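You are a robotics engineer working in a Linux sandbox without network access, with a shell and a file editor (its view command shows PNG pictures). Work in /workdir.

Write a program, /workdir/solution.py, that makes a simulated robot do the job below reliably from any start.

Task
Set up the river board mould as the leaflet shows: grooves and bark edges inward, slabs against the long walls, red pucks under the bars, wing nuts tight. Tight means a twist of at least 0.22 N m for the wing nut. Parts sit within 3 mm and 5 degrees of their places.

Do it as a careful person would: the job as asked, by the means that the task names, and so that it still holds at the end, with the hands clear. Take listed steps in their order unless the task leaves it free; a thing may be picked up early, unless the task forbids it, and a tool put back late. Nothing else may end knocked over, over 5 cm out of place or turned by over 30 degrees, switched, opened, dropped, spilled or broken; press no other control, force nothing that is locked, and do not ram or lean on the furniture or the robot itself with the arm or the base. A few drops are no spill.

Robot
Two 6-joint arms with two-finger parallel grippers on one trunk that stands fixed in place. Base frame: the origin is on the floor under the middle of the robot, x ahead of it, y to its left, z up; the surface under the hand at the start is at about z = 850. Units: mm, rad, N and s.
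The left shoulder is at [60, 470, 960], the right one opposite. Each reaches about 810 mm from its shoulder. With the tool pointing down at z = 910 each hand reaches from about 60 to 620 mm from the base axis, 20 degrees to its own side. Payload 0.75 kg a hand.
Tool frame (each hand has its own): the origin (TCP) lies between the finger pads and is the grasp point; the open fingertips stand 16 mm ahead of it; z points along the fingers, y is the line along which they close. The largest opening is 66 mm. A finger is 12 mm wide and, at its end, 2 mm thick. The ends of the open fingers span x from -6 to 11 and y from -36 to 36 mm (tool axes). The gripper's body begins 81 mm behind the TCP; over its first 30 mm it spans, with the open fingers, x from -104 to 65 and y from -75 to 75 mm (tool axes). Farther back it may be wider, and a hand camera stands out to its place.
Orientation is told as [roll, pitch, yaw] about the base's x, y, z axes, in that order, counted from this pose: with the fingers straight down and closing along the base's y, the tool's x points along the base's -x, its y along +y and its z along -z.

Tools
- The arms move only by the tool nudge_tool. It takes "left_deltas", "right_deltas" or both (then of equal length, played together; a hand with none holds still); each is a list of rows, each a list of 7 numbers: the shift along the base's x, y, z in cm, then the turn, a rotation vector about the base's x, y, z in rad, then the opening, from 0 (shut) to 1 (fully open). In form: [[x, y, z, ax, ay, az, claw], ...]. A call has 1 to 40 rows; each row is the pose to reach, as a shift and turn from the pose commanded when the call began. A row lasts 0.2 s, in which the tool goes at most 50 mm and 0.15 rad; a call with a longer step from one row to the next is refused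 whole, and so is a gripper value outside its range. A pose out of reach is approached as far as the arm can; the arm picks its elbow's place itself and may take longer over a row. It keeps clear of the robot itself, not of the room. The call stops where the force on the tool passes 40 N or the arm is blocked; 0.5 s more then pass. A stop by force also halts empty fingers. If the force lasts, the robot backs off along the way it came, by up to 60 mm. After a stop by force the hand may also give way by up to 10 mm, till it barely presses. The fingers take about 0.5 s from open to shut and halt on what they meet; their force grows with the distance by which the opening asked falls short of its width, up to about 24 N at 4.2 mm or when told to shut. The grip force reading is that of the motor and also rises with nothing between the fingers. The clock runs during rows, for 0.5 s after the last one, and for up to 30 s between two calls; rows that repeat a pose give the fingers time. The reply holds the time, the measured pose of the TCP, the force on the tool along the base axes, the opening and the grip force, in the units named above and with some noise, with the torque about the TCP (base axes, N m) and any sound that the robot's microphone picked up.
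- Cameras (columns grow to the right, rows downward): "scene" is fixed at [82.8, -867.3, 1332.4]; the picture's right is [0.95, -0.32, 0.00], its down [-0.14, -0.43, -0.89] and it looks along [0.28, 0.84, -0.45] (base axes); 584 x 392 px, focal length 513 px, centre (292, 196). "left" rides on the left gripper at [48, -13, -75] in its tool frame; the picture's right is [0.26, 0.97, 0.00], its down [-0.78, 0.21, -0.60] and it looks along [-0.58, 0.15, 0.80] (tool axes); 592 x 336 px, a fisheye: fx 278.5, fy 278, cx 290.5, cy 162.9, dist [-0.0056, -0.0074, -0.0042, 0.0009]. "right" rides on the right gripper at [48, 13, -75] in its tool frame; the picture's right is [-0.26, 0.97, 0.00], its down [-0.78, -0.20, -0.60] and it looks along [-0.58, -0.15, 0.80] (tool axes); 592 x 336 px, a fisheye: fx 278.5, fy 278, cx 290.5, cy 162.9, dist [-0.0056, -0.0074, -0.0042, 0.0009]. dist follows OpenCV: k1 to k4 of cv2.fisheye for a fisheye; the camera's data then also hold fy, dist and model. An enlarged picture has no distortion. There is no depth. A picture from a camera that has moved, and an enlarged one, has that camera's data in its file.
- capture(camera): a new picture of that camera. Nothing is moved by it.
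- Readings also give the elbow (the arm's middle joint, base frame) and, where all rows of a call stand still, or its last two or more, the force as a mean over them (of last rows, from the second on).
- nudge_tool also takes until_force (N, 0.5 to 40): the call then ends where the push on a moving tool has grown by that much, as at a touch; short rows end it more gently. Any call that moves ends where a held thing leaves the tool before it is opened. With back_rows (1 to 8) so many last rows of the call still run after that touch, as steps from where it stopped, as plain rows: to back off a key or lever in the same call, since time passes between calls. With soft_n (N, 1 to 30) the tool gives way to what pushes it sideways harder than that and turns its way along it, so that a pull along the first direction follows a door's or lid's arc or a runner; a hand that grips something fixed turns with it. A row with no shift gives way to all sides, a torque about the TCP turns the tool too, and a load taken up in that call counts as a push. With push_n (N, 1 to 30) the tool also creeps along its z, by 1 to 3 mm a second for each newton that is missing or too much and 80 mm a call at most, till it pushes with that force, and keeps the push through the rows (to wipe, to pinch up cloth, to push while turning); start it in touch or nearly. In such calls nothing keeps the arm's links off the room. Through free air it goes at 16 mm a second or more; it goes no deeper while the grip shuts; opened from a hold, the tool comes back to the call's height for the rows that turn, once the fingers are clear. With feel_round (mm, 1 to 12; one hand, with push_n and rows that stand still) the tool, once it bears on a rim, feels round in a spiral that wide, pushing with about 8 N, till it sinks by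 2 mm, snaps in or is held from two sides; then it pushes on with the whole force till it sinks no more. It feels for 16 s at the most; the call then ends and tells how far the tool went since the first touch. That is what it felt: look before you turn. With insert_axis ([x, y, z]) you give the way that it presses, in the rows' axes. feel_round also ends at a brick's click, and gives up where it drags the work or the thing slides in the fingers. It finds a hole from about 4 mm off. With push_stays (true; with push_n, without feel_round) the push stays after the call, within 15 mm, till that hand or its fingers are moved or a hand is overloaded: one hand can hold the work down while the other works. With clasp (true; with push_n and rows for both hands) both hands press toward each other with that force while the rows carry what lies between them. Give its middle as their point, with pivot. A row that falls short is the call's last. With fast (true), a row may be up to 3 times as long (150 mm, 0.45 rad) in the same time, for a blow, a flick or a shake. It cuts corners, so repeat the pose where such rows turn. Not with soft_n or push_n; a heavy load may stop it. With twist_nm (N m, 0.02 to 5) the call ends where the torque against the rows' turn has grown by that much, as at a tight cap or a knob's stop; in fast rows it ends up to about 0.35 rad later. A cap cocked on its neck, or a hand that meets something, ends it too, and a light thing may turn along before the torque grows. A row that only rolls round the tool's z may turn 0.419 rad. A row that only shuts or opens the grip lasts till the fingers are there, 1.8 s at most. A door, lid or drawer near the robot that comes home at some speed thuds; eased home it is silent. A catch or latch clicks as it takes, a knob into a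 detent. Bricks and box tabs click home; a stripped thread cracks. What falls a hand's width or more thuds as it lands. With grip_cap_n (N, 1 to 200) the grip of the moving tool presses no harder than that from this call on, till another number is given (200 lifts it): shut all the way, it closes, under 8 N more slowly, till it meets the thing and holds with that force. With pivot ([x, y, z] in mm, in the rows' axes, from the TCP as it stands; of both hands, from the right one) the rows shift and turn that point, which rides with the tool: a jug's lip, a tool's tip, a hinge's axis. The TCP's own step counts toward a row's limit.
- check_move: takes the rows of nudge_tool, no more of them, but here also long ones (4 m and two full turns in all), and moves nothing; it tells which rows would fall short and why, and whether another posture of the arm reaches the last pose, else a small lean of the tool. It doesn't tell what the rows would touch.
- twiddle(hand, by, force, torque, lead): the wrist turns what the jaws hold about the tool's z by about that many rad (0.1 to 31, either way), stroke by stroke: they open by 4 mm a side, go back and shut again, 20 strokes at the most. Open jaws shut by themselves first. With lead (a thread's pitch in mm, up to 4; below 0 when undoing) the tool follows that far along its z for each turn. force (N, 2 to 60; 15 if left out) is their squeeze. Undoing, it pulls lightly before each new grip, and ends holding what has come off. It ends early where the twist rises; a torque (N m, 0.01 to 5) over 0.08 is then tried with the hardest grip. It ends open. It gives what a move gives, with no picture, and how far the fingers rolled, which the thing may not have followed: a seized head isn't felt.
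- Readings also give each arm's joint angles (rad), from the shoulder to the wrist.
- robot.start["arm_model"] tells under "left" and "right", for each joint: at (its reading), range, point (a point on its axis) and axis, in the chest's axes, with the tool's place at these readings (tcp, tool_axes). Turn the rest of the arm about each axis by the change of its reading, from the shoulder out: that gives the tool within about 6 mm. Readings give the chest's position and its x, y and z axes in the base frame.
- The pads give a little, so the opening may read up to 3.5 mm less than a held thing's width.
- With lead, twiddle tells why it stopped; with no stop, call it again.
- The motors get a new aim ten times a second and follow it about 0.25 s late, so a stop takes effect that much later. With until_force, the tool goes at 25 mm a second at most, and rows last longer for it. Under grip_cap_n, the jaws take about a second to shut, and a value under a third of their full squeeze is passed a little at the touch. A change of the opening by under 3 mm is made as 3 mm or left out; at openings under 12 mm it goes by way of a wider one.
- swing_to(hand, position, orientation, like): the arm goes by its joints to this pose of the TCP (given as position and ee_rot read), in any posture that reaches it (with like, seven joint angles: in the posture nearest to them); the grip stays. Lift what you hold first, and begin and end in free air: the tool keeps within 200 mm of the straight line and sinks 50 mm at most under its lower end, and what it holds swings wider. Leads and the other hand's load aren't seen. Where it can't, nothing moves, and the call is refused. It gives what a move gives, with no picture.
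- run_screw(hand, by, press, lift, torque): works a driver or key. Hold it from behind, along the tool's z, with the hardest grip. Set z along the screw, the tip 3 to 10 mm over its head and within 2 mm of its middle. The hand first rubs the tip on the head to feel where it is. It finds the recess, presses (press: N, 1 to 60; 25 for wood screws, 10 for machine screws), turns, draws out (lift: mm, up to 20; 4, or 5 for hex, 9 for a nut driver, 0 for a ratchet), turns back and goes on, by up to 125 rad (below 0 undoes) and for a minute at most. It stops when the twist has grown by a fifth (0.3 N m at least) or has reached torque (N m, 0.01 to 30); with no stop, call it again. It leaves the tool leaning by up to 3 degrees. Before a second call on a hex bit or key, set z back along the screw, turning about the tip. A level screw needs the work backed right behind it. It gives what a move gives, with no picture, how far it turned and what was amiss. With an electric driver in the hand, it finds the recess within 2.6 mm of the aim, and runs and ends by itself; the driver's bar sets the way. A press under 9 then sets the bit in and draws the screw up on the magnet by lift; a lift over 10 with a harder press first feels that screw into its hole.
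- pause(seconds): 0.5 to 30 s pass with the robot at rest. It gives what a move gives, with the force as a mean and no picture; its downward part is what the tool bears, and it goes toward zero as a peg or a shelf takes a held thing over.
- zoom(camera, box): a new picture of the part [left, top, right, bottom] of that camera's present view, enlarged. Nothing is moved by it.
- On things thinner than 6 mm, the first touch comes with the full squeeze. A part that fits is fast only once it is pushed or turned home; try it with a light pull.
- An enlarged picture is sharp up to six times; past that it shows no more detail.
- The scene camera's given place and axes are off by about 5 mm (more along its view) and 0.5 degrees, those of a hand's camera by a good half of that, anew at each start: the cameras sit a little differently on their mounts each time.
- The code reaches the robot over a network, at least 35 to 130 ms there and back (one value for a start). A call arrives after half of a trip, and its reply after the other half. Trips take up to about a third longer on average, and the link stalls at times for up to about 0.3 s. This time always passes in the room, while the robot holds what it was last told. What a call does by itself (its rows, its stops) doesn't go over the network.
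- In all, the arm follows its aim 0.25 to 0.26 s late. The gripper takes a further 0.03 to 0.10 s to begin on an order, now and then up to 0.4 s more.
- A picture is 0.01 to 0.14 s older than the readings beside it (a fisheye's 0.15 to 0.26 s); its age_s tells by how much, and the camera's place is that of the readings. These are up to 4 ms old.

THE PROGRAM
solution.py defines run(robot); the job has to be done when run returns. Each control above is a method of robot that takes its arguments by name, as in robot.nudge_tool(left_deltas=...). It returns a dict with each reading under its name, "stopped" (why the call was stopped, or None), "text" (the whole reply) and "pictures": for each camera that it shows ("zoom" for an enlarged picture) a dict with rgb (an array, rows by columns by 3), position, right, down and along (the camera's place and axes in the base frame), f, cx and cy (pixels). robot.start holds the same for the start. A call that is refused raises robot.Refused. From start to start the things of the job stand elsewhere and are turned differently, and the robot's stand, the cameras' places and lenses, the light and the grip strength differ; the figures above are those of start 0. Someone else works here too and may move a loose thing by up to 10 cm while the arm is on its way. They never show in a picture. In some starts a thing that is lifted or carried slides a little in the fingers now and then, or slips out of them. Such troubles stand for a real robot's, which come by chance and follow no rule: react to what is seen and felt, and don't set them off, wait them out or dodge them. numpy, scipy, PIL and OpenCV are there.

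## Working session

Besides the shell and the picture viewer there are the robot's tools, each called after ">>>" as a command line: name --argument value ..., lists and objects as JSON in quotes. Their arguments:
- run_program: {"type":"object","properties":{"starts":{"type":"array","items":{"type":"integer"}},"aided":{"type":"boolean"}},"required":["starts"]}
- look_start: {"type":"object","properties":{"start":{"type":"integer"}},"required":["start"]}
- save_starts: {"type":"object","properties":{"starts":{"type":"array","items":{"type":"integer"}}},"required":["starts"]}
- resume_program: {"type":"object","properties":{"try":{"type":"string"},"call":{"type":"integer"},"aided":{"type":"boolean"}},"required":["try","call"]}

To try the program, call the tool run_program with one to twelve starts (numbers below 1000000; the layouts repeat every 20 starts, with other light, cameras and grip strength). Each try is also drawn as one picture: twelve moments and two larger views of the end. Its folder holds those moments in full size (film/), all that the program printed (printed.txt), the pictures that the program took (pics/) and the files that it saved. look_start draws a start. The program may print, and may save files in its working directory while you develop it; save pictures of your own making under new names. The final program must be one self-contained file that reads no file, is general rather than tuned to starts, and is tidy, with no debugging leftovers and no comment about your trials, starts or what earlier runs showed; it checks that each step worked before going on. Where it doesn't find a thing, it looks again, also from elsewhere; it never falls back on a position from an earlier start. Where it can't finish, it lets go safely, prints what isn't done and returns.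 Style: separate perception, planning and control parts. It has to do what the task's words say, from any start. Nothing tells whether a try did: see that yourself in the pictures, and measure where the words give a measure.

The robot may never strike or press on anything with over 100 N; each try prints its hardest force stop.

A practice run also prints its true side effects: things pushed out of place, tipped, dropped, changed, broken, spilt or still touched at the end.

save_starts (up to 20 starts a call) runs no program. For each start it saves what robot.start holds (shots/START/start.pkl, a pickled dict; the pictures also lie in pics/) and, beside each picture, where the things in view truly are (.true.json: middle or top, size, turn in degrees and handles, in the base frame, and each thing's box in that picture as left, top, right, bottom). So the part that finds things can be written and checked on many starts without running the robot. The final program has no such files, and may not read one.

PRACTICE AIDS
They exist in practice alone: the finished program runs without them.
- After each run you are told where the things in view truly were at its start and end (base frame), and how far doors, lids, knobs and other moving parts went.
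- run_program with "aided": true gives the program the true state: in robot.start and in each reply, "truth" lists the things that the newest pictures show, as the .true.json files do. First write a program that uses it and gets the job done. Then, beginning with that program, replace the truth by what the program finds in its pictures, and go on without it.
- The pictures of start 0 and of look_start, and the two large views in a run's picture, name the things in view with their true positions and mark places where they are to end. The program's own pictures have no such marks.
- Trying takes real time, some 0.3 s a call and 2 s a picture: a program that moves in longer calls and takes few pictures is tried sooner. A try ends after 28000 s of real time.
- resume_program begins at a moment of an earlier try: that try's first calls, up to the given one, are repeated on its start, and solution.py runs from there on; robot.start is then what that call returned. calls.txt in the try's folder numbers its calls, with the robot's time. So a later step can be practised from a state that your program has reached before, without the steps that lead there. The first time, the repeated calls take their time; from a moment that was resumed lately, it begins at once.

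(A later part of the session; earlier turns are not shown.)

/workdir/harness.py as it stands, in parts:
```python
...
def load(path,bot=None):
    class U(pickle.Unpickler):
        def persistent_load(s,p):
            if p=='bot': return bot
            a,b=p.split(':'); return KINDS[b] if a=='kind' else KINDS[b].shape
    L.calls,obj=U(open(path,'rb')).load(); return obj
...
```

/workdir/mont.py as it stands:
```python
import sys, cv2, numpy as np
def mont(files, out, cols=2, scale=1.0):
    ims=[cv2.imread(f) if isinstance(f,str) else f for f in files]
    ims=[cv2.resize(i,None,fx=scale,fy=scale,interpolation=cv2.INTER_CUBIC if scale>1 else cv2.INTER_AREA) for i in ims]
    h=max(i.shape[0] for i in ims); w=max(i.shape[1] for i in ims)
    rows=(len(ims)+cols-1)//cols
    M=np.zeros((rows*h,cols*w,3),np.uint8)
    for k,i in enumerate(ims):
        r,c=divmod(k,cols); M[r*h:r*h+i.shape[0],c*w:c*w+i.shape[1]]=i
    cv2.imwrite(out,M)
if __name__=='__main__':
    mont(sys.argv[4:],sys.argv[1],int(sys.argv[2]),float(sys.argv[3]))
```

```bash
cd /workdir; cat src/c_parts.py src/j_motion.py src/k_survey.py
```

```text
from b_shapes import *
# ======================================================================================
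# The kit. In the mould's frame the origin is the middle of the plate's top, x runs along
# the long walls and y points away from the robot. A part's origin is the middle of its foot.
# ======================================================================================

ANY, DARK, WHITE, METAL, MIRROR, RED, HOLE, WALNUT, ASH = range(9)

TABLE_Z, BOARD_THICKNESS, PLATE_HEIGHT = 850.0, 12.0, 17.0
BOARD = ((-490.0, 490.0), (-110.0, 240.0))
PLATE = (340.0, 210.0, 15.0)
STUD_X, STUD_Y, STUD_TOP, STUD_RADIUS = 80.0, 87.5, 74.0, 3.9
LONG_WALL = (340.0, 25.0, 40.0)
GROOVE = (139.5, 160.5, 6.5)
END_WALL = (162.0, 20.0, 40.0)
SLAB_LENGTH, SLAB_HEIGHT, SLAB_BACK = 278.0, 25.0, 23.5
ASH_WIDTHS = [55.6, 56.4, 56.5, 54.5, 50.3, 46.9, 43.9, 43.6, 44.1, 44.5, 43.8, 41.5, 39.1, 38.6, 40.3, 43.2, 46.2, 49.5, 52.3, 52.3, 50.5]
WALNUT_WIDTHS = [39.8, 43.5, 46.9, 50.1, 51.9, 51.6, 50.6, 50.8, 52.0, 53.6, 54.5, 53.2, 49.7, 46.5, 43.1, 40.3, 39.6, 40.7, 41.9, 41.7, 40.5]
BAR = (209.6, 27.6, 16.0)
PUCK_RADIUS, PUCK_HEIGHT, PUCK_Y = 14.9, 14.0, 53.5
WASHER_RADIUS, WASHER_HEIGHT = 11.85, 2.0
HUB_RADIUS, HUB_HEIGHT, WING_THICKNESS = 8.0, 11.7, 3.3
WING = [(7.0, 1.4), (12.5, 2.8), (20.35, 12.1), (20.2, 20.4), (12.5, 20.3), (7.0, 10.5)]


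def plate_shape(size=PLATE, top=STUD_TOP, sx=STUD_X, sy=STUD_Y, radius=STUD_RADIUS, face=2.85, inset=0.3):
    shape = Shape(5.0)
    length, width, height = size
    shape.prism(rectangle(length, width), -height, -inset, DARK, uprights=False)
    shape.solids.append(Solid(extruded(rectangle(length, width), -height, -inset)))
    for x, y in itertools.product((-sx, sx), (-sy, sy)):
        shape.shaft((x, y), radius, 10, top - 20, ANY)
        shape.shaft((x, y), radius, top - 18, top - 1.5, METAL)
        shape.rim((x, y, top), face, 1, ANY, count=20)
        shape.cylinder((x, y), radius, 0, top - 1)
    return shape


def long_wall_shape(size=LONG_WALL, groove=GROOVE, hole=4.45, sx=STUD_X):
    """The grooves are on the +y side."""
    shape = Shape(4.0)
    (x, y), height, (a, b, depth) = (size[0] / 2, size[1] / 2), size[2], groove
    shape.prism([(-x, -y), (x, -y), (x, y), (b, y), (b, y - depth), (a, y - depth), (a, y),
                 (-a, y), (-a, y - depth), (-b, y - depth), (-b, y), (-x, y)], 0, height, WHITE)
    for side in (-1, 1):
        shape.rim((side * sx, 0, height), hole, 1, HOLE, hole=True, count=20)
    for xs, ys in (((-x, x), (-y, y - depth)), ((-a, a), (0, y)), ((b, x), (0, y)), ((-x, -b), (0, y))):
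        shape.solids.append(Solid(box_corners(xs, ys, (0, height))))
    return shape


def block_shape(size, look):
    shape = Shape(3.0)
    shape.prism(rectangle(*size[:2]), 0, size[2], look)
    shape.solids.append(Solid(extruded(rectangle(*size[:2]), 0, size[2])))
    return shape


def bar_shape(size=BAR, hole=4.9, sy=STUD_Y):
    shape = block_shape(size, METAL)
    for side in (-1, 1):
        shape.rim((side * sy, 0, size[2]), hole, 1, HOLE, hole=True, count=20)
    return shape


def slab_shape(widths, length=SLAB_LENGTH, height=SLAB_HEIGHT):
    """The sawn edge is at y = -SLAB_BACK and the bark on the +y side."""
    shape = Shape(3.5, flaw=0.7)
    bark = np.c_[np.linspace(-length / 2, length / 2, len(widths)), np.array(widths) - SLAB_BACK]
    shape.prism(np.vstack([bark[[0, -1]] * [1, 0] - [0, SLAB_BACK], bark[::-1]]), 0, height, ANY)
    for i in range(0, len(bark) - 1, 4):
        piece = bark[i:i + 5]
        shape.solids.append(Solid(extruded(np.vstack([piece, piece[[0, -1]] * [1, 0] - [0, SLAB_BACK]]), 0, height)))
    return shape


def disc_shape(radius, height, look, bore=None):
    shape = Shape(2.0)
    shape.rim((0, 0, height), radius, 1, look, count=40)
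    shape.rim((0, 0, 0), radius, -1, look, count=40)
    if bore:
        shape.rim((0, 0, height), bore, 1, HOLE, hole=True, count=20)
    else:
        shape.shaft((0, 0), radius, 0, height, look)
    shape.cylinder((0, 0), radius, 0, height)
    return shape


def nut_shape(radius=HUB_RADIUS, height=HUB_HEIGHT, wing=WING, thickness=WING_THICKNESS, bore=4.9):
    """The wings lie along x."""
    shape = Shape(1.2, shiny=True)
    shape.rim((0, 0, height), radius, 1, METAL, count=32)
    shape.rim((0, 0, height), bore, 1, ANY, hole=True, count=20)
    shape.rim((0, 0, 0), radius, -1, METAL, count=32)
    shape.cylinder((0, 0), radius, 0, height)
    for turn in (0, np.pi):
        frame = pose(R=rot_z(turn) @ rot(EX * np.pi / 2))
        shape.prism(wing, -thickness / 2, thickness / 2, METAL, frame, skip=(len(wing) - 1,))
        shape.solids.append(Solid(apply(frame, extruded(np.array(wing), -thickness / 2, thickness / 2))))
    return shape


UPRIGHT, ON_SIDE = np.eye(3), rot(EX * np.pi / 2)


class Kind:
    """A sort of part. It is sought with its foot at the given heights over the board, and its
    shape repeats after a turn by period about its z."""

    def __init__(self, name, shape, look, count, mass, period, heights=(0,), rests=(UPRIGHT,)):
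        self.name, self.shape, self.look, self.count, self.mass = name, shape, look, count, mass
        self.period, self.heights, self.rests = period, heights, rests

    def resting(self, R, z):
        """The pose in which the part, turned by R, stands on the level z with its middle at x = y = 0."""
        return pose([*-(R @ self.shape.centre)[:2], z - (self.shape.corners @ R[2]).min()], R)


BASE_PLATE = Kind('plate', plate_shape(), DARK, 1, 0, np.pi)
LONG = Kind('long wall', long_wall_shape(), WHITE, 2, 0.32, 2 * np.pi)
END = Kind('end wall', block_shape(END_WALL, WHITE), WHITE, 2, 0.12, np.pi, (0, -BOARD_THICKNESS / 2, -BOARD_THICKNESS),
           (UPRIGHT, ON_SIDE))
ASH_SLAB = Kind('ash slab', slab_shape(ASH_WIDTHS), ASH, 1, 0.22, 2 * np.pi)
WALNUT_SLAB = Kind('walnut slab', slab_shape(WALNUT_WIDTHS), WALNUT, 1, 0.21, 2 * np.pi)
SLABS = (ASH_SLAB, WALNUT_SLAB)
PUCK = Kind('puck', disc_shape(PUCK_RADIUS, PUCK_HEIGHT, RED), RED, 4, 0.01, 0)
CLAMP = Kind('bar', bar_shape(), METAL, 2, 0.25, np.pi)
WASHER = Kind('washer', disc_shape(WASHER_RADIUS, WASHER_HEIGHT, METAL, 4.4), MIRROR, 4, 0.006, 0, (8, 0))
NUT = Kind('wing nut', nut_shape(), MIRROR, 4, 0.025, np.pi, rests=(UPRIGHT, ON_SIDE))

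# The gripper, in the tool's frame. A finger is a wedge that touches with its tip.
TIP = np.array([3.8, 0.0, 16.0])
FULL_OPENING = 66.0
GRIPPER_BODY = [box_corners((-30, 24), (-77, 77), (-108, -80)), box_corners((-42, 18), (-24, 24), (-160, -100)),
                np.vstack([box_corners((-115, -68), (-24, 24), (-135, -102)), box_corners((-60, -30), (-24, 24), (-155, -125))]),
                box_corners((-28, 28), (-38, 38), (-230, -150))]
CAMERA_BODY = box_corners((20, 67), (-28, 28), (-100, -70))


@functools.lru_cache(maxsize=None)
def gripper_shape(opening):
    shape = Shape(1.5)
    for side in (-1, 1):
        def points(rows):
            return np.array([(x, side * (opening / 2 + y), z) for x, y, z in rows])

        tip = points([(8.8, -0.15, 16), (-1.25, -0.15, 16), (8.8, 1.8, 16), (-1.25, 1.8, 16)])
        root = points([(17.7, 4.3, -29), (-17.35, 4.3, -29), (17.7, 21.55, -29), (-17.35, 21.55, -29)])
        inner, outer = unit([0, -side * 45, -4.45]), unit([0, side * 45, 19.75])
        shape.line(tip[0], tip[1], inner, EZ, DARK)
        shape.line(tip[1], root[1], inner, unit([-45, 0, 16.1]), DARK)
        shape.line(tip[2], root[2], unit([45, 0, 8.9]), outer, DARK)
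        knuckle = points([(x, y, z) for x, z in ((17.7, -29), (-17.35, -29), (27, -47), (27, -57), (-30, -55),
                                                 (18, -82), (-26, -82)) for y in (4.3, 27)])
        shape.solids += [Solid(np.vstack([tip, root])), Solid(knuckle)]
    shape.solids += [Solid(corners) for corners in GRIPPER_BODY]
    return shape
from i_plan import *
# ======================================================================================
# Control 1: moving one arm and taking its pictures
# ======================================================================================

DEAD_BAND = np.array([3.0, 17.0, 4.0, 3.0, 6.0, 3.0]) * 1e-3
SLACK = np.array([0.6, 1.0, 1.0, 1.5, 1.5, 2.0]) * 1e-3
OWN_SAG = np.array([0.0, 2.8, 1.5, 0.0, 7.0, 0.0]) * 1e-3
COMPLIANCE = np.array([8.5, 10.0, 5.0, 8.0, 10.0, 10.0]) * 1e-3
MOST_ROWS, MOST_BIAS, EASY_BEND = 40, 0.03, 0.33


class Setback(Exception):
    """A step didn't work, and has to be planned anew."""


def row_lengths(chain, path):
    """The steps along a path of joint angles, as shares of what one row may do."""
    poses = chain.forward(np.array(path))
    turns = Rotation.from_matrix(poses[1:, :3, :3] @ np.swapaxes(poses[:-1, :3, :3], 1, 2)).magnitude()
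    rolls = ~np.diff(path, axis=0)[:, :5].any(1)
    return np.maximum(np.linalg.norm(np.diff(poses[:, :3, 3], axis=0), axis=1) / 50, turns / np.where(rolls, 0.41, 0.15))


def paced(chain, path, speed):
    """Rows of joint angles along a path, easing in and out. Speed is the share of a row's limit.
    A stretched arm goes slower, as its force reading is easily upset."""
    bends = path[1:, 2]
    lengths = np.maximum(row_lengths(chain, path) * np.maximum(speed / np.maximum(1.25 * bends ** 2, 0.12), 1),
                         speed * np.abs(np.diff(path[:, 2])) / np.maximum(0.2 * (bends - 0.2), 0.02))
    travelled = np.r_[0, np.cumsum(lengths + 1e-6)]
    for count in itertools.count(1):
        pace = np.minimum(np.minimum(np.arange(count), np.arange(count)[::-1]) + 1, 3)
        if pace.max() / pace.sum() * travelled[-1] <= speed:
            stations = np.cumsum(pace) / pace.sum() * travelled[-1]
            return np.array([np.interp(stations, travelled, column) for column in path.T]).T


class Arm:
    """The joints rest anywhere within a dead band round their command, so the command leads
    each joint by the band on the side that it is to move to. It also makes up for a load that it bears."""

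    def __init__(self, robot, scene, hand):
        self.robot, self.scene, self.hand, self.chain = robot, scene, hand, hand.chain
        self.claw, self.haste, self.bearing, self.reply, self.parked = 1.0, 1.0, False, robot.start, False
        self.bias = self.anchored_bias = np.zeros(6)
        self.resync()

    def sag(self, angles):
        """How far the joints rest beyond their command, under the weight of the arm and its load."""
        return self.hand.own_torques(angles) * OWN_SAG + self.hand.load_torques(angles) * COMPLIANCE * self.bearing

    def resync(self):
        """Start afresh from where the arm rests. Its command is then known only roughly."""
        self.aim, self.side, self.doubt, self.adrift = self.hand.angles, np.zeros(6), 0.005 ** 2, True
        self.command = self.aim - 0.85 * self.sag(self.aim)

    def anchor(self):
        """In free air, make a command that is known only roughly the true one."""
        if self.adrift:
            self.adrift, self.bias = False, self.anchored_bias
            T, name = self.chain.forward(self.command), self.hand.name
            angles = Rotation.from_matrix(T[:3, :3] @ TOOL_DOWN.T).as_euler('xyz')
            if self.take(self.robot.swing_to(hand=name, position=T[:3, 3].tolist(), orientation=angles.tolist(),
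                                             like=list(self.reply[name + '_joint angles']))):
                self.resync()

    def take(self, reply):
        self.reply = reply
        for hand in self.scene.hands:
            hand.read(reply)
        self.scene.follow_hands()
        return reply['stopped']

    def send(self, commands, **options):
        """Play commanded joint angles as rows. Returns whether a stop that the options ask for came."""
        self.parked, path = False, np.array([self.command, *commands])
        poses = self.chain.forward(path)
        poses = [poses[0]] + [blend(A, B, share) for A, B, length in zip(poses, poses[1:], row_lengths(self.chain, path))
                              for share in np.linspace(0, 1, int(length * 1.03) + 2)[1:]]
        for first in range(0, len(poses) - 1, MOST_ROWS):
            deltas = [[*(step_between(poses[first], T) * np.repeat([0.1, 1], 3)).tolist(), float(self.claw)]
                      for T in poses[first + 1:first + 1 + MOST_ROWS]]
            if self.take(self.robot.nudge_tool(**{self.hand.name + '_deltas': deltas}, **options)):
                self.resync()
                if not options:
                    self.haste = max(0.7 * self.haste, 0.4)
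                    raise Setback(self.reply['stopped'])
                return True
        self.command = path[-1]
        record(self)
        return False

    def follow(self, rows, free=True, hold=1, **options):
        """Lead the joints through rows of wanted angles. A free move teaches the arm its bias and
        ends in the middle of the dead band, where nothing creeps. Other moves go on from the last aim."""
        rows = np.array(rows)
        turning = start = self.hand.angles if free else self.aim
        leads = []
        for row in rows:
            moving = np.abs(row - turning) > SLACK
            self.side, turning = np.where(moving, np.sign(row - turning), self.side), np.where(moving, row, turning)
            leads.append(DEAD_BAND * self.side)
        commands = list(rows + self.bias - self.sag(rows) + leads)
        if self.send(commands + commands[-1:] * hold + [commands[-1] - 0.8 * leads[-1]] * free, **options):
            return True
        self.aim = rows[-1]
        if free:
            self.doubt += (0.003 * norm(rows[-1] - start)) ** 2 + 0.001 ** 2
            gain = self.doubt / (self.doubt + 0.003 ** 2)
            learned = np.clip(self.bias + gain * (rows[-1] - self.hand.angles), -MOST_BIAS, MOST_BIAS) - self.bias
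            self.bias, self.doubt = self.bias + learned, self.doubt * (1 - gain)
            self.anchored_bias = self.anchored_bias if self.adrift else self.bias
            self.adrift |= np.abs(rows[-1] - self.hand.angles).max() > 2 * MOST_BIAS
            self.aim, self.side = rows[-1] - learned + 0.2 * leads[-1], np.zeros(6)
        return False

    def glide(self, path, speed=0.7, **options):
        """Go along a path of joint angles."""
        path = [self.hand.angles if options.get('free', True) else self.aim, *path]
        dense = np.vstack([np.linspace(a, b, int(norm(b - a) / 0.05) + 2)[:-1] for a, b in zip(path, path[1:])] + path[-1:])
        return self.follow(paced(self.chain, dense, min(speed, max(speed * self.haste, 0.15))), **options)

    def through(self, poses, speed=0.2, **options):
        """Take the tool straight from pose to pose."""
        path, start = [], self.hand.tool if options.get('free', True) else self.hand.tool_at(self.aim)
        for T in poses:
            step = step_between(start, T)
            path += list(stepped(start, np.linspace(0, 1, int(norm(step * np.repeat([1, 150], 3)) / 15) + 2)[1:, None] * step))
            start = T
        return self.glide(self.reachable(np.array(path)), speed, **options)

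    def dip(self, depth):
        """Lower the tool by the shoulder alone, which keeps it best in line."""
        self.follow([self.aim + np.eye(6)[1] * depth / norm((self.hand.tool[:3, 3] - self.chain.shoulder)[:2])], free=False, hold=2)

    def press(self, sinking, step, enough=np.inf):
        """Dip bit by bit till the tool bears lightly on something, which is expected where sinking()
        is zero, or till it has sunk enough. Returns whether it has."""
        last = -np.inf
        for count in range(5):
            sunk = sinking()
            if sunk > enough or -0.5 < sunk < last + 0.7:
                return sunk > enough
            self.dip(step if count else step - 1 - min(sunk, 0))
            last = sunk
        return sinking() > enough

    def roll(self, angle, step=0.39, wait=0, **options):
        """Turn the tool about its own axis by the last joint alone, after so many rows for the fingers."""
        turns = np.outer(np.r_[np.zeros(wait), np.linspace(0, angle, int(abs(angle) / step) + 2)[1:]], np.eye(6)[5])
        self.aim = self.aim + turns[-1]
        return self.send(self.command + turns, **options)

    def slide(self, direction, most, lag=3.5, first=2.5):
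        """Go on in a direction till the tool stays behind its aim, as at a touch. Returns how far the aim went."""
        start, origin = self.hand.tool_at(self.aim), self.hand.tool[:3, 3]
        for way in np.arange(max(first, lag), most + lag + 2.5, 2.5):
            self.through([shifted(start, direction * way)], 0.1, free=False)
            gone = (self.hand.tool[:3, 3] - origin) @ direction
            trace('      slide', way, round(gone, 1))
            if way - gone > lag:
                break
        way = min(way, gone + 1.5)
        self.through([shifted(start, direction * way)], 0.1, free=False)
        return way

    def relax(self):
        """Stop pressing on what the tool touches."""
        self.aim, self.side = self.hand.angles, np.zeros(6)
        self.follow([self.aim], free=False)

    def reachable(self, T):
        """Joint angles for tool poses, kept within the joints' ranges. Where the elbow would be too
        straight, the tool leans a little about its tip, and beyond that it stays short."""
        chain, outward = self.chain, unit(self.chain.wrist(T))
        excess = np.maximum(chain.span(self.hand.angles_for(T)[..., 2:3]) - chain.span(EASY_BEND), 0)
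        axis, gained = np.cross(T[..., :3, 2], outward), np.minimum(excess, 15)
        R = rot(axis * gained / (chain.lengths[5] + TIP[2]) / np.maximum((axis ** 2).sum(-1, keepdims=True), 0.3)) @ T[..., :3, :3]
        angles = self.hand.angles_for(pose(apply(T, TIP) - R @ TIP - outward * (excess - gained), R))
        return np.clip(self.hand.angles + wrap(angles - self.hand.angles), *chain.limits)

    def rise(self, height, speed=0.2, **options):
        return self.glide(raised_angles(self.hand, np.tile(self.hand.angles, (4, 1)), np.linspace(0, height, 5)[1:]), speed, **options)

    def misses(self, T, points):
        """How far points of the tool are from where they would be with the tool at T."""
        return apply(T, points) - apply(self.hand.tool, points)

    def home_in(self, T, tolerance, points=TIP[None], height=1.5, tries=6):
        """Correct until points of the tool are over their places at the pose T. Returns False if
        something keeps the tool from coming down."""
        bias, unmade, misses = self.bias, 0, self.misses(T, points)
        for attempt in range(tries):
            slack, turn = 1 + attempt / tries / 2, norm(step_between(self.hand.tool, T)[3:])
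            trace('      home', attempt, misses.ravel(), round(turn / DEG, 1))
            if np.linalg.norm(misses[:, :2], axis=1).max() < tolerance * slack and np.abs(misses[:, 2]).max() < height * slack \
                    and turn < 1.2 * DEG * slack:
                break
            self.follow([self.reachable(T)])
            wanted, misses = -misses[:, 2].mean(), self.misses(T, points)
            unmade = unmade + wanted if -misses[:, 2].mean() > max(0.8 * wanted, height) else 0
            if unmade > 12:
                self.bias = bias
                self.relax()
                return False
        return True

    @property
    def twist(self):
        """The torque with which the tool turns something clockwise about its own axis."""
        return -np.dot(self.reply[self.hand.name + '_moment'], self.hand.tool[:3, 2])

    def set_opening(self, opening, **options):
        self.claw = np.clip(opening / FULL_OPENING, 0, 1)
        return self.send([self.command] * 2, **options)

    def shoot_wide(self):
        return Shot(self.hand, self.robot.zoom(camera=self.hand.name, box=[100, 0, 492, 220])['pictures']['zoom'])

    def shoot(self, points, least=130):
        """An enlarged picture that shows these points, at least so many pixels to each side."""
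        lens, local = self.hand.lens, apply(inv(self.hand.tool @ self.hand.mount), np.atleast_2d(points))
        off_axis = np.arctan2(np.linalg.norm(local[:, :2], axis=1), local[:, 2])
        size = np.array(lens['rgb'].shape[1::-1])
        pixels = np.clip(unit(local[:, :2]) * off_axis[:, None] * lens['f'] + [lens['cx'], lens['cy']],
                         [size[0] * 0.15, 0], [size[0] * 0.85, size[1]])
        middle = (pixels.min(0) + pixels.max(0)) / 2
        half = np.maximum(np.ptp(pixels, axis=0) / 2 + 10, least)
        box = np.r_[np.maximum(middle - half, 0), np.minimum(middle + half, size)]
        reply = self.robot.zoom(camera=self.hand.name, box=box.tolist())
        return Shot(self.hand, reply['pictures']['zoom'])

    @property
    def parking(self):
        return self.chain.inverse(pose(self.chain.shoulder * [1, 1.02, 1] + [200, 0, 140], TOOL_DOWN))

    def park(self, path=()):
        self.anchor()
        self.glide([*path, self.parking])
        self.parked = True
from j_motion import *
# ======================================================================================
# Control 2: the first look round
# ======================================================================================

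FIRST_LOOKS = [(400, -40, 0), (400, -20, 80), (470, -120, 0), (400, 60, 30), (330, -100, -30)]
BOARD_LOOKS = {'right': [(130, 190, 300, 45), (300, 140, 300, 0), (420, 150, 260, 0), (430, 10, 260, 0), (400, 30, 280, -70),
                         (270, -20, 320, 0)],
               'left': [(0, 0, 320, 0), (-20, 20, 300, -80), (-60, 190, 300, -50), (-270, 170, 320, 0), (-240, 0, 320, 0),
                        (-350, 60, 320, -80), (-460, -20, 320, 0), (-480, 170, 320, 0), (-600, 60, 320, 0), (-560, 80, 320, 75)]}
SEARCH_ORDER = [LONG, CLAMP, WALNUT_SLAB, ASH_SLAB, PUCK, END, WASHER, NUT]


class Survey:
    def __init__(self, scene, arms):
        self.scene, self.arms, self.shots = scene, arms, []

    def look(self, arm, target, distance, yaw):
        for goal in viewpoints(arm.hand, target, distance, yaw * DEG)[:1]:
            with contextlib.suppress(Setback):
                arm.anchor()
                arm.glide([goal], hold=2)
        self.shots.append(arm.shoot_wide())
        learn(self.scene, self.shots[-1], [], fingers=True)

    def refreshed(self):
        return [shot.refresh() for shot in self.shots]

    def settle_on_plate(self, shots):
        for shot in shots:
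            if len(Edges(shot.refresh(), [self.scene.plate])) > 120:
                self.scene.accept(self.scene.fit(shot, wide=True), trust=False)
                learn(self.scene, shot)

    def run(self):
        left, right = self.arms
        left.park()
        for count, (x, y, yaw) in enumerate(FIRST_LOOKS, 1):
            self.look(right, np.array([x, y, TABLE_Z + 20]), 320, yaw)
            if count >= 3:
                score, T = find_plate(self.refreshed())
                trace('plate', score, T[:3, 3], heading(T[:3, 0]) / DEG)
                if score > 0.5:
                    break
        self.scene.plate = self.scene.add(Part(BASE_PLATE, T), spread([25, 25, 0.02], [0.02, 0.02, 5]))
        self.settle_on_plate(self.shots)
        for arm in (right, left):
            for x, y, distance, yaw in BOARD_LOOKS[arm.hand.name]:
                self.look(arm, apply(self.scene.board, (x, y, -10)), distance, yaw)
                self.settle_on_plate(self.shots[-1:])
            arm.park()
        self.find_parts()

    def find_parts(self):
        board = self.scene.board[2, 3] + BOARD_TOP
        for kind in SEARCH_ORDER:
            xs, ys = ((-720, 490), (-110, 260)) if kind is END else BOARD
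            region = apply(self.scene.board, box_corners(xs, ys, (0,)))
            for body in seek(kind, self.refreshed(), region, [board + h for h in kind.heights], list(self.scene.parts), kind.count, 0.42):
                part = Part(kind, body.T)
                self.scene.add(part, resting_spread(part))
            if kind in (ASH_SLAB, WASHER):
                for shot in self.shots:
                    learn(self.scene, shot)
```

```bash
cd /workdir; W=170 ./lr 040_start56 825 865 "learn\| fit \|CK\|slips" | head -70; ls runs/040_start56/snap | sed -n '1,400p' | awk -F_ '$1>=825 && $1<=865' | tr '\n' ' '; ls runs/040_start56/*.ck | tr '\n' ' ' | tail -c 900
```

```text
[832 1676s] seek nut * 0.74 0.67 [491. -414. 869.] 99 89
[832 1676s] seek nut 0.55 0.35 [488. -399. 869.] -92 90
[832 1676s] seek nut 0.55 0.34 [491. -398. 859.] -89 90
[832 1676s] seek nut 0.57 0.3 [491. -401. 872.] 97 0
[832 1676s] seek nut 0.61 0.29 [497. -400. 860.] 100 0
[832 1676s] seek nut 0.61 0.28 [492. -399. 872.] 99 0
[832 1676s] seek nut 0.56 0.23 [288. -510. 869.] 21 90
[832 1676s] seek nut 0.64 0.2 [271. -510. 869.] -19 90
[832 1676s] seek nut 0.57 0.19 [277. -507. 872.] 162 0
[832 1676s] seek nut 0.54 0.19 [282. -517. 872.] 38 0
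[832 1676s] seek nut 0.46 0.2 [363. -499. 872.] 1 0
[832 1676s] seek nut 0.48 0.19 [307. -499. 872.] 1 0
[832 1676s] refind [0.67, 0.05]
[832 1676s] found nut [480.53 -415.4 869.1] 98.82208708354574 [0.99 0.15 0.01]
[832 1676s] === move nut right stop 17.0 [0. 0. 16.] lean 30
[834 1689s] saw nut 0.8 [-0.36 0.26 -0.32 0.25 -0.9 -0.42]
[834 1689s] home 0 [-1.84 -1.24 -13.02] 0.7
[835 1690s] home 1 [-0.06 0.47 3.34] 0.1
[836 1692s] home 0 [-0.98 -1. -4.62] 0.6
[837 1693s] home 1 [-0.97 -0.81 -4.44] 0.7
[838 1694s] home 2 [-0.85 -0.82 -4.51] 0.6
[840 1697s] blocked
[846 1707s] seek nut * 0.85 0.78 [490. -414. 870.] 97 90
[846 1707s] seek nut 0.62 0.5 [491. -411. 869.] 81 90
[846 1707s] seek nut 0.76 0.43 [492. -414. 858.] 100 90
[846 1707s] seek nut 0.56 0.41 [490. -398. 870.] -89 90
[846 1707s] seek nut 0.59 0.36 [492. -398. 858.] -95 90
[846 1707s] seek nut 0.5 0.36 [486. -414. 872.] 109 0
[846 1707s] seek nut 0.49 0.33 [487. -415. 860.] 109 0
[846 1707s] seek nut 0.58 0.29 [492. -400. 872.] 97 0
[846 1707s] seek nut 0.56 0.27 [497. -399. 860.] 98 0
[846 1707s] seek nut 0.46 0.24 [496. -415. 860.] 121 0
[846 1707s] seek nut 0.43 0.24 [542. -493. 872.] 1 0
[846 1707s] seek nut 0.44 0.2 [573. -487. 872.] 20 0
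[846 1707s] refind [0.78]
[846 1707s] found nut [480.1 -414.97 869.78] 96.60027158816824 [0.99 0.11 -0.01]
[846 1707s] === move nut right stop 18.0 [-0. 0. 16.] lean 30
[848 1715s] saw nut 0.81 [0.04 0.45 -0.21 0.77 -1. -1.12]
[848 1715s] home 0 [-0.93 -1.6 -11.34] 1.5
[849 1717s] home 1 [0.42 0.71 3.16] 0.2
[850 1718s] home 0 [-0.63 0.6 -4.9] 0.5
[851 1720s] home 1 [-0.51 0.1 -5.14] 0.3
[852 1721s] home 2 [-1.06 -0.31 -4.32] 0.6
[854 1723s] blocked
[860 1733s] seek nut * 0.85 0.77 [490. -414. 869.] 98 90
[860 1733s] seek nut 0.75 0.46 [492. -414. 859.] 100 90
[860 1733s] seek nut 0.59 0.48 [491. -411. 869.] 81 90
[860 1733s] seek nut 0.58 0.41 [492. -398. 858.] -96 90
[860 1733s] seek nut 0.58 0.4 [490. -398. 870.] -89 90
[860 1733s] seek nut 0.59 0.34 [492. -400. 872.] 96 0
[860 1733s] seek nut 0.5 0.34 [486. -414. 872.] 109 0
[860 1733s] seek nut 0.49 0.28 [487. -415. 860.] 110 0
[860 1733s] seek nut 0.58 0.24 [496. -400. 860.] 87 0
[860 1733s] seek nut 0.46 0.25 [497. -415. 860.] 120 0
[860 1733s] seek nut 0.43 0.21 [582. -485. 870.] 161 90
[860 1733s] seek nut 0.43 0.16 [573. -487. 872.] 21 0
[860 1733s] refind [0.73, 0.71]
[860 1733s] found nut [480.24 -415.22 869.48] 97.53731175936 [0.99 0.13 -0.]
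[860 1733s] === move nut right stop 18.2 [-0. -0. 16.] lean 30
[862 1744s] saw nut 0.84 [0.1 0.01 0.02 0.16 0.9 -0.39]
[862 1744s] home 0 [-0.52 -0.95 -11.85] 1.5
[863 1745s] home 1 [1.19 -0.42 -1.33] 0.1
[864 1747s] home 0 [-2.44 -0.58 -4.32] 0.7
[865 1748s] home 1 [-2.27 -0.48 -4.36] 0.6
0826_look.jpg 0828_look.jpg 0830_look.jpg 0832_look.jpg 0834_see.jpg 0844_look.jpg 0846_look.jpg 0848_see.jpg 0858_look.jpg 0860_look.jpg 0862_see.jpg k runs/040_start56/c515.ck runs/040_start56/c546.ck runs/040_start56/c577.ck runs/040_start56/c605.ck runs/040_start56/c655.ck runs/040_start56/c68.ck runs/040_start56/c682.ck runs/040_start56/c739.ck runs/040_start56/c764.ck runs/040_start56/c814.ck runs/040_start56/c818.ck runs/040_start56/c832.ck runs/040_start56/c840.ck runs/040_start56/c846.ck runs/040_start56/c854.ck runs/040_start56/c860.ck runs/040_start56/c868.ck runs/040_start56/c874.ck runs/040_start56/c882.ck runs/040_start56/c888.ck runs/040_start56/c896.ck runs/040_start56/c902.ck runs/040_start56/c910.ck runs/040_start56/c916.ck runs/040_start56/c925.ck runs/040_start56/c931.ck runs/040_start56/c940.ck runs/040_start56/c946.ck runs/040_start56/c95.ck runs/040_start56/c954.ck runs/040_start56/c960.ck runs/040_start56/c968.ck runs/040_start56/c974.ck runs/040_start56/c982.ck runs/040_start56/c988.ck runs/040_start56/c996.ck 
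```

```bash
cd /workdir; python3 mont.py tmp/a.png 2 0.8 runs/040_start56/snap/0834_see.jpg runs/040_start56/snap/0848_see.jpg runs/040_start56/snap/0846_look.jpg runs/040_start56/snap/0844_look.jpg; ls runs/040_start56 | grep -v "\.ck"; ls runs/040_start56/pics | awk -F_ '$1>=832 && $1<=850' | tr '\n' ' '
```

```text
calls.txt
film
film.png
log.txt
pics
printed.txt
rec.txt
replies.pk
snap
solution.py
832_zoom.json 832_zoom.png 835_zoom.json 835_zoom.png 838_zoom.json 838_zoom.png 841_zoom.json 841_zoom.png 844_zoom.json 844_zoom.png 847_zoom.json 847_zoom.png 
```

View /workdir/tmp/a.png

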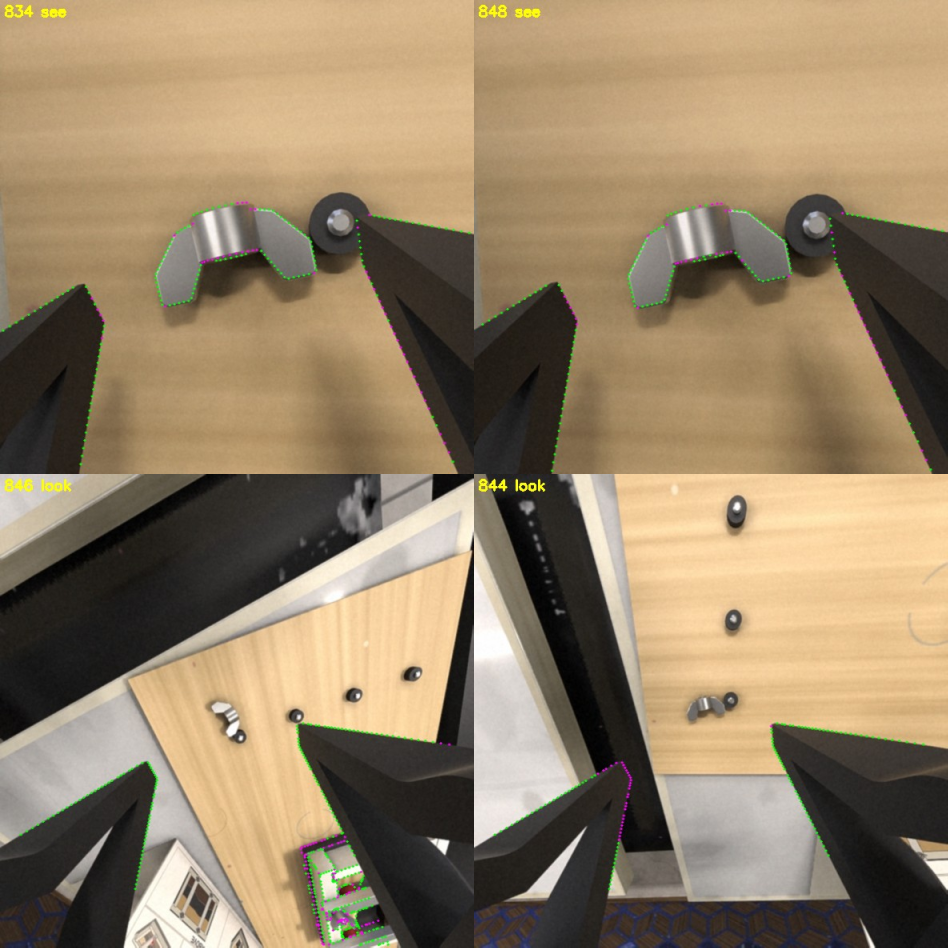

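```bash
cd /workdir; W=150 ./lr 040_start56 808 832 "learn\| fit \|CK\|slips\|seek" | head -60; ./lg runs/040_start56 | grep "===\|!!!" | cut -c1-150 | sed -n '1,60p'
```

```text
[808 1619s] STOPPED nudge_tool stopped in row 9 (left hand): the torque grew by the amount asked; the commanded pose is now the measured one
[809 1619s] pull -1.059 0.2
[810 1620s] pull -1.005 0.48
[811 1621s] pull -0.928 0.61
[812 1623s] stroke True True 0.48 -0.18
[814 1626s] saw nut 0.76 [0.26 -0.04 -0.02 -0. 0. 3.85]
[814 1626s] === move nut right stop 15.9 [-0. -0. 16.] lean 36
[824 1653s] refind [0.62, 0.05]
[832 1676s] refind [0.67, 0.05]
[832 1676s] found nut [480.53 -415.4 869.1] 98.82208708354574 [0.99 0.15 0.01]
[832 1676s] === move nut right stop 17.0 [0. 0. 16.] lean 30
[43 89s] === move LW right place 4.6 [30. -0. 28.] lean 35
[68 160s] === move LW right place 10.9 [-60. 0. 28.] lean 40
[95 202s] === move EW left place 0.8 [0. 0. 20.] lean 15
[129 272s] === move EW left stop 6.1 [-0. -0. 20.] lean 10
[148 307s] === move EW right place 0.6 [0. -0. 20.] lean 15
[183 375s] !!! SETBACK lost a EW 
[191 394s] === move walnut left place 1.8 [-0. 3.75 17.] lean 0
[241 484s] === move ash left place 1.8 [27.8 -3.95 17.] lean 5
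[287 565s] === move puck right place 0.3 [-0. 0. 7.] lean 10
[310 605s] === move puck right place 0.3 [-0. 0. 7.] lean 10
[331 639s] === move puck right place 2.9 [-0. -0. 7.] lean 35
[350 671s] === move puck right stop 5.5 [0. 0. 7.] lean 10
[368 718s] === move puck left place 0.3 [-0. 0. 7.] lean 10
[391 772s] === move bar right place 0.3 [-0. 0. 8.] lean 5
[415 814s] === move bar right stop 5.9 [-15. 0. 8.] lean 15
[434 854s] === move bar left place 0.3 [-0. 0. 8.] lean 10
[458 900s] === move washer right place 0.6 [-0. -0. 1.] lean 10
[486 950s] === move washer right place 0.6 [-0. -0. 1.] lean 10
[515 998s] === move washer right place 1.3 [-0. 0. 1.] lean 25
[546 1057s] === move washer right place 3.5 [-0. 0. 1.] lean 40
[577 1116s] === move nut right place 0.4 [-0. 0. 6.5] lean 5
[655 1273s] === move nut right place 0.6 [0. 0. 6.5] lean 10
[739 1461s] === move nut right place 2.5 [0. -0. 6.5] lean 25
[814 1626s] === move nut right stop 15.9 [-0. -0. 16.] lean 36
[818 1639s] !!! SETBACK lost a nut 
[832 1676s] === move nut right stop 17.0 [0. 0. 16.] lean 30
[840 1697s] !!! SETBACK lost a nut 
[846 1707s] === move nut right stop 18.0 [-0. 0. 16.] lean 30
[854 1723s] !!! SETBACK lost a nut 
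[860 1733s] === move nut right stop 18.2 [-0. -0. 16.] lean 30
[868 1752s] !!! SETBACK lost a nut 
[874 1761s] === move nut right stop 19.0 [-0. 0. 16.] lean 29
[882 1779s] !!! SETBACK lost a nut 
[888 1788s] === move nut right stop 21.1 [-0. -0. 16.] lean 39
[896 1808s] !!! SETBACK lost a nut 
[902 1820s] === move nut right stop 23.2 [-0. 0. 16.] lean 35
[910 1839s] !!! SETBACK lost a nut 
[916 1850s] === move nut right stop 22.1 [0. -0. 16.] lean 30
[925 1868s] !!! SETBACK lost a nut 
[931 1878s] === move nut right stop 18.8 [-0. -0. 16.] lean 29
[940 1896s] !!! SETBACK lost a nut 
[946 1906s] === move nut right stop 21.7 [-0. -0. 16.] lean 30
[954 1923s] !!! SETBACK lost a nut 
[960 1933s] === move nut right stop 22.0 [0. 0. 16.] lean 34
[968 1950s] !!! SETBACK lost a nut 
[974 1960s] === move nut right stop 24.8 [-0. 0. 16.] lean 29
[982 1977s] !!! SETBACK lost a nut 
[988 1987s] === move nut right stop 29.8 [-0. -0. 16.] lean 34
[996 2005s] !!! SETBACK lost a nut 
[1002 2015s] === move nut right stop 22.7 [0. 0. 16.] lean 30
[1010 2034s] !!! SETBACK lost a nut 
[1016 2044s] === move nut right stop 29.5 [-0. -0. 16.] lean 35
[1024 2063s] !!! SETBACK lost a nut 
```

```bash
cd /workdir; ./lg runs/040_start56 | grep -i "seek nut \*\|found nut" | head -8 | cut -c1-140; python3 mont.py tmp/a.png 3 0.6 $(ls runs/040_start56/snap/* | awk -F'[/_]' '$5>=815 && $5<=832'); ls runs/040_start56/snap/* | awk -F'[/_]' '$5>=815 && $5<=832'; ls shots | head -30; python3 - <<'E'
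import json,glob
for s in (16,56):
    for f in glob.glob(f'/workdir/shots/{s}/pics/*.true.json'):
        for t in json.load(open(f)) if isinstance(json.load(open(f)),list) else json.load(open(f)).get('things',[]):
            if 'nut' in str(t.get('name')): print(s,f[-22:],t)
E
```

```text
[43 89s] seek nut * 0.83 0.77 [272. -427. 872.] 84 0
[43 89s] seek nut * 0.84 0.76 [394. -425. 871.] 69 88
[43 89s] seek nut * 0.73 0.78 [342. -434. 872.] 84 0
[43 89s] seek nut * 0.7 0.68 [480. -448. 872.] 83 0
[824 1653s] seek nut * 0.75 0.63 [491. -414. 870.] 97 90
[832 1676s] seek nut * 0.74 0.67 [491. -414. 869.] 99 89
[832 1676s] found nut [480.53 -415.4 869.1] 98.82208708354574 [0.99 0.15 0.01]
[846 1707s] seek nut * 0.85 0.78 [490. -414. 870.] 97 90
runs/040_start56/snap/0818_see.jpg
runs/040_start56/snap/0822_look.jpg
runs/040_start56/snap/0824_look.jpg
runs/040_start56/snap/0826_look.jpg
runs/040_start56/snap/0828_look.jpg
runs/040_start56/snap/0830_look.jpg
runs/040_start56/snap/0832_look.jpg
0
1
10
11
12
13
14
15
16
17
18
19
2
3
4
5
6
7
8
9
16 cs/000_scene.true.json {'name': 'walnut slab', 'centre': [455.0, 250.0, 874.0], 'size': [278.0, 55.0, 25.0], 'yaw': 174.0, 'tilt': 0, 'foot_top_z': [862.0, 887.0], 'box': [231, 190, 323, 206]}
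16 cs/000_right.true.json {'name': 'walnut slab', 'centre': [455.0, 250.0, 874.0], 'size': [278.0, 55.0, 25.0], 'yaw': 174.0, 'tilt': 0, 'foot_top_z': [862.0, 887.0], 'box': [508, -18, 595, 129]}
16 ics/000_left.true.json {'name': 'walnut slab', 'centre': [455.0, 250.0, 874.0], 'size': [278.0, 55.0, 25.0], 'yaw': 174.0, 'tilt': 0, 'foot_top_z': [862.0, 887.0], 'box': [349, 105, 475, 262]}
```

View /workdir/tmp/a.png

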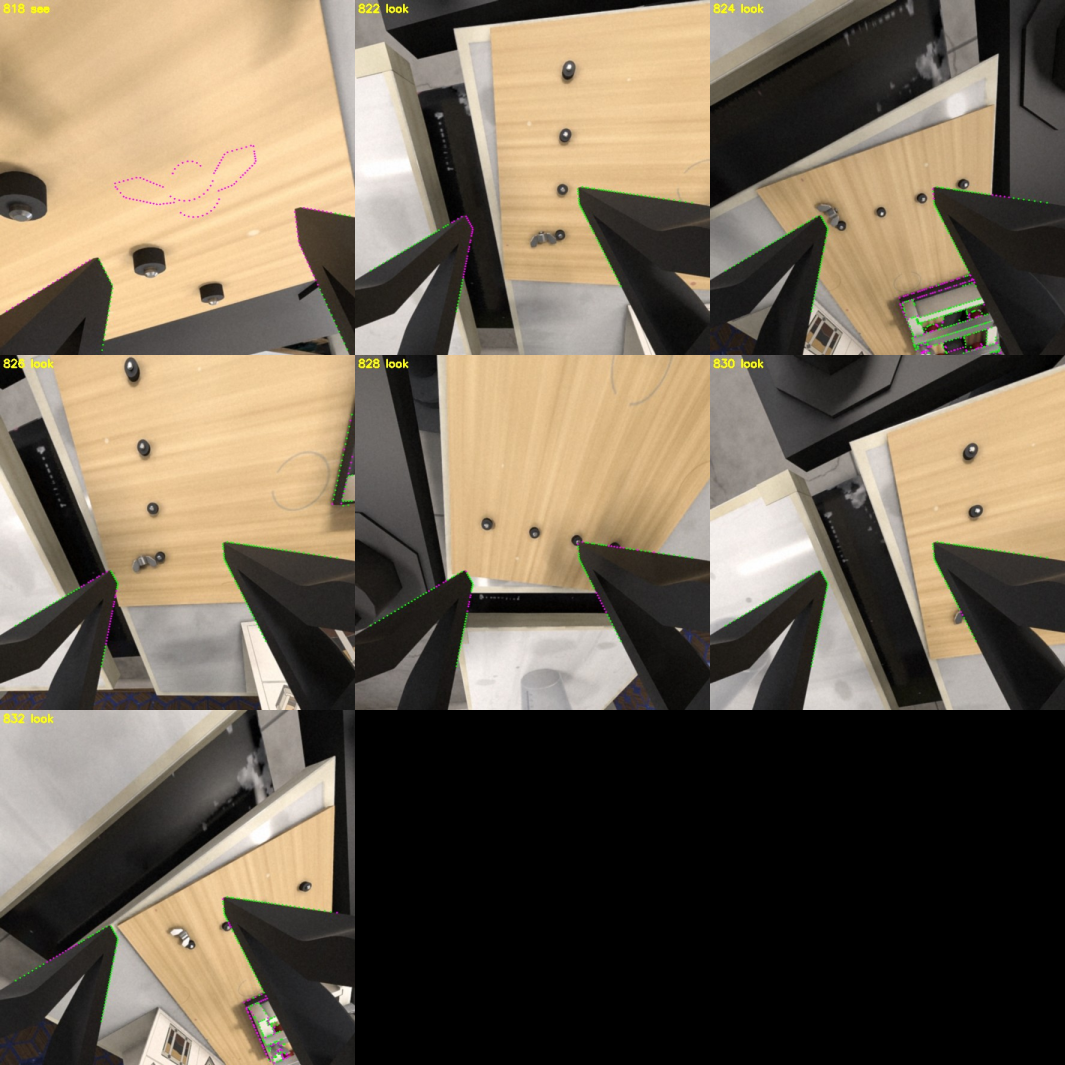

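```bash
cd /workdir; ./lg runs/040_start62 | grep "===\|!!!\|found\|blocked\|STOP\|no plan\|refind\|SOUND" | cut -c1-170 | head -60; W=170 ./lr 040_start62 128 178 "learn\| fit \|CK\|slips\|seek\|home [1-9]" | head -90
```

```text
[43 89s] === move LW right place 5.0 [30. -0. 28.] lean 35
[68 159s] === move LW right stop 14.1 [-30. 0. 28.] lean 38
[90 190s] === move LW right place 2.6 [-15. 0. 28.] lean 25
[115 225s] === move EW left place 0.8 [0. -0. 20.] lean 4
[145 272s] !!! SETBACK lost a EW 
[159 288s] !!! SETBACK lost a EW 
[167 301s] refind [0.58, 0.42, 0.63]
[175 321s] refind [0.43, 0.49]
[175 321s] === move EW left place 0.7 [0. 0. 20.] lean 15
[177 330s] !!! SETBACK lost a EW 
[183 340s] refind [0.73, 0.71]
[183 340s] found EW [481.22 376.54 856.92] 174.18576406311618 [0.01 0.02 1.]
[183 340s] === move EW left place 0.8 [-0. 0. 20.] lean 16
[366 734s] found EW [321.11 -17.6 919.47] 83.65432327743139 [0.02 0.02 1.]
[366 734s] === move EW right place 0.7 [-0. -0. 20.] lean 14
[369 770s] !!! SETBACK lost a EW 
[375 782s] refind [0.45]
[385 813s] refind [0.39]
 raise Unfinished(fno {kind.name} was found)
o_job.Unfinished: no EW was found
[128 250s] saw EW 0.74 [-0.44 0.13 -0.31 -0.01 -0.14 -0.04]
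[128 250s] home 0 [0.01 0.52 -2.85 -0.05 0.23 -2.05] 0.3
[132 255s] slide 3.5 4.4
[133 256s] slide 6.0 6.6
[134 257s] slide 8.5 9.4
[135 258s] slide 11.0 11.3
[138 262s] slide 3.5 2.3
[139 263s] slide 6.0 4.7
[140 264s] slide 8.5 6.9
[141 265s] slide 11.0 9.1
[148 276s] saw EW 0.68 [0.88 -0. 2.89 0.23 2.2 -0.05]
[148 276s] release cost 0.34044792985583766
[150 279s] saw EW 0.67 [-0.38 0.26 0.16 0. -0.09 0.06]
[152 280s] saw EW 0.67 [-0.14 0.08 -0.08 -0.03 -0.03 0.01]
[152 280s] home 0 [0.68 0.18 -7.75 0.7 0.34 -7.48] 0.3
[155 284s] misses [0.21 0.25 0.61 0.18 -0.01 0.96]
[155 284s] misses [0.21 0.25 0.61 0.18 -0.01 0.96]
[163 293s] mould 0.82
[167 301s] refind [0.58, 0.42, 0.63]
[175 321s] refind [0.43, 0.49]
[175 321s] === move EW left place 0.7 [0. 0. 20.] lean 15
```

```bash
cd /workdir; W=170 ./lr 040_start62 114 128 "learn\| fit \|CK\|slips\|seek\|home [1-9]" | head -20;  W=200 ./lr 040_start62 141 176 "learn\|CK\|home [1-9]\|seek.*0\.[0-3][0-9] \[" | head -70; python3 mont.py tmp/a.png 4 0.55 $(ls runs/040_start62/snap/* | awk -F'[/_]' '$5>=126 && $5<=175')
```

```text
[115 225s] saw LW 0.76 [0.27 -0.66 0.05 -0.01 0.01 0.]
[115 225s] placed [0.04 0.22 0.05 -0.01 -0.01 -0.01]
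[115 225s] === move EW left place 0.8 [0. -0. 20.] lean 4
[118 234s] saw EW 0.73 [-0.1 0.12 -0.12 -0.01 0.11 -0.17]
[118 234s] home 0 [0.78 0.19 -10.14] 0.3
[120 237s] home 0 [-0.41 -0. -1.3] 0.2
[121 238s] shut 19.7 20.0 skew 0.2
[123 241s] saw EW 0.66 [5.57 -0.96 -5.63 -0.25 -2.02 0.31]
[123 241s] release cost 0.17518119370285354
[125 247s] saw EW 0.66 [0.05 0.58 -0.13 0.07 0.19 -0.03]
[126 247s] mould 0.7
[128 250s] saw EW 0.74 [-0.44 0.13 -0.31 -0.01 -0.14 -0.04]
[128 250s] home 0 [0.01 0.52 -2.85 -0.05 0.23 -2.05] 0.3
[141 265s] slide 11.0 9.1
[145 272s] fit left [0.57 298.] [0.01 0.22 -0.09 -0.01 0.01 -0.01] [walnut 0.87, EW 0.09]
[145 272s] slips [0.11 0.51 0.08 0.33 0.06 0.12 0.12 0.07 0.12 0.09 0.23 0.11 0.35 0.11 0.14 0.35]
[145 272s] fit left [0.69 301.] [0.01 0.22 -0.09 -0.01 0.01 -0.01] [walnut 0.87, EW 0.32]
[145 272s] fit left [0.64 290.] [-0.09 0.85 -0.42 -0.06 -0.02 -0.07] [walnut 0.92, EW 0.19]
[145 272s] slips [0.12 0.14 0.16 0.1 0.16 0.11 0.09 0.23 0.1 0.1 0.07 0.13 0.07 0.15 0.14 0.06 0.08 0.1 0.28 0.28 0.06 0.18 0.68 0.05 0.14 0.29 0.07]
[145 272s] fit left [0.57 298.] [0.01 0.22 -0.08 -0.01 0.01 -0.01] [walnut 0.87, EW 0.09]
[148 276s] fit left [0.72 357.] [-0.04 0.07 0.06 0.02 -0.01 0.03] [walnut 0.81, ash 0.75, EW 0.67]
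[148 276s] saw EW 0.68 [0.88 -0. 2.89 0.23 2.2 -0.05]
[148 276s] release cost 0.34044792985583766
[150 279s] fit left [0.79 321.] [-0.01 0.18 0.01 0.01 -0. 0.01] [walnut 0.92, EW 0.67]
[150 279s] saw EW 0.67 [-0.38 0.26 0.16 0. -0.09 0.06]
[152 280s] fit left [0.79 298.] [-0. 0.1 -0.1 -0.02 0.01 0.] [walnut 0.87, EW 0.67]
[152 280s] saw EW 0.67 [-0.14 0.08 -0.08 -0.03 -0.03 0.01]
[152 280s] home 0 [0.68 0.18 -7.75 0.7 0.34 -7.48] 0.3
[155 284s] misses [0.21 0.25 0.61 0.18 -0.01 0.96]
[155 284s] misses [0.21 0.25 0.61 0.18 -0.01 0.96]
[159 288s] fit left [0.63 301.] [0.03 0.14 -0.02 0. 0.01 -0.] [LW 0.47, walnut 0.81, EW 0.20]
[159 288s] fit left [0.61 301.] [0.05 0.27 -0.14 0. 0.02 -0.01] [LW 0.47, walnut 0.81, EW 0.16]
[163 293s] fit left [0.81 1345.] [0.1 0.05 -0.61 0.19 0.05 0.] [plate 0.66, LW 0.94, LW 0.85, bar 0.62, bar 0.73, walnut 0.89, EW 0.15]
[163 293s] mould 0.82
[165 296s] fit left [0.8 1133.] [-0.06 0.29 0.55 -0.13 -0.06 -0.04] [plate 0.67, LW 0.86, LW 0.83, walnut 0.90, ash 0.82, EW 0.31]
[167 301s] fit left [0.86 864.] [0.51 -0.1 -0.03 -0.13 -0.15 0.05] [plate 0.65, LW 0.86, LW 0.83, walnut 0.99, ash 0.77, EW 0.21]
[167 301s] seek EW * 0.75 0.65 [409. 84. 937.] 172 4
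[167 301s] seek EW 0.76 0.54 [414. 87. 898.] 174 4
[167 301s] refind [0.58, 0.42, 0.63]
[169 307s] fit left [0.89 820.] [-0.03 -0.05 -0.4 0.03 0.03 0.] [plate 0.71, LW 0.82, LW 0.92, walnut 0.75, ash 0.84, EW 0.12]
[171 312s] fit left [0.73 1380.] [-0.18 0.04 -0.04 0.17 0.07 -0.08] [plate 0.68, LW 0.71, LW 0.79, bar 0.68, bar 0.76, walnut 0.84, ash 0.80, EW 0.23]
[173 317s] fit left [0.78 1260.] [0.07 -0.12 -0.13 -0.05 -0.01 -0.01] [plate 0.61, LW 0.93, LW 0.75, bar 0.62, bar 0.72, walnut 0.88, ash 0.74]
[175 321s] fit left [0.9 1050.] [-0.03 0.27 -0.53 0.34 -0.05 0.06] [plate 0.80, LW 0.73, LW 0.83, walnut 0.98, ash 0.74, EW 0.19]
[175 321s] seek EW 0.55 0.46 [412. 84. 938.] 171 1
[175 321s] refind [0.43, 0.49]
[175 321s] === move EW left place 0.7 [0. 0. 20.] lean 15
```

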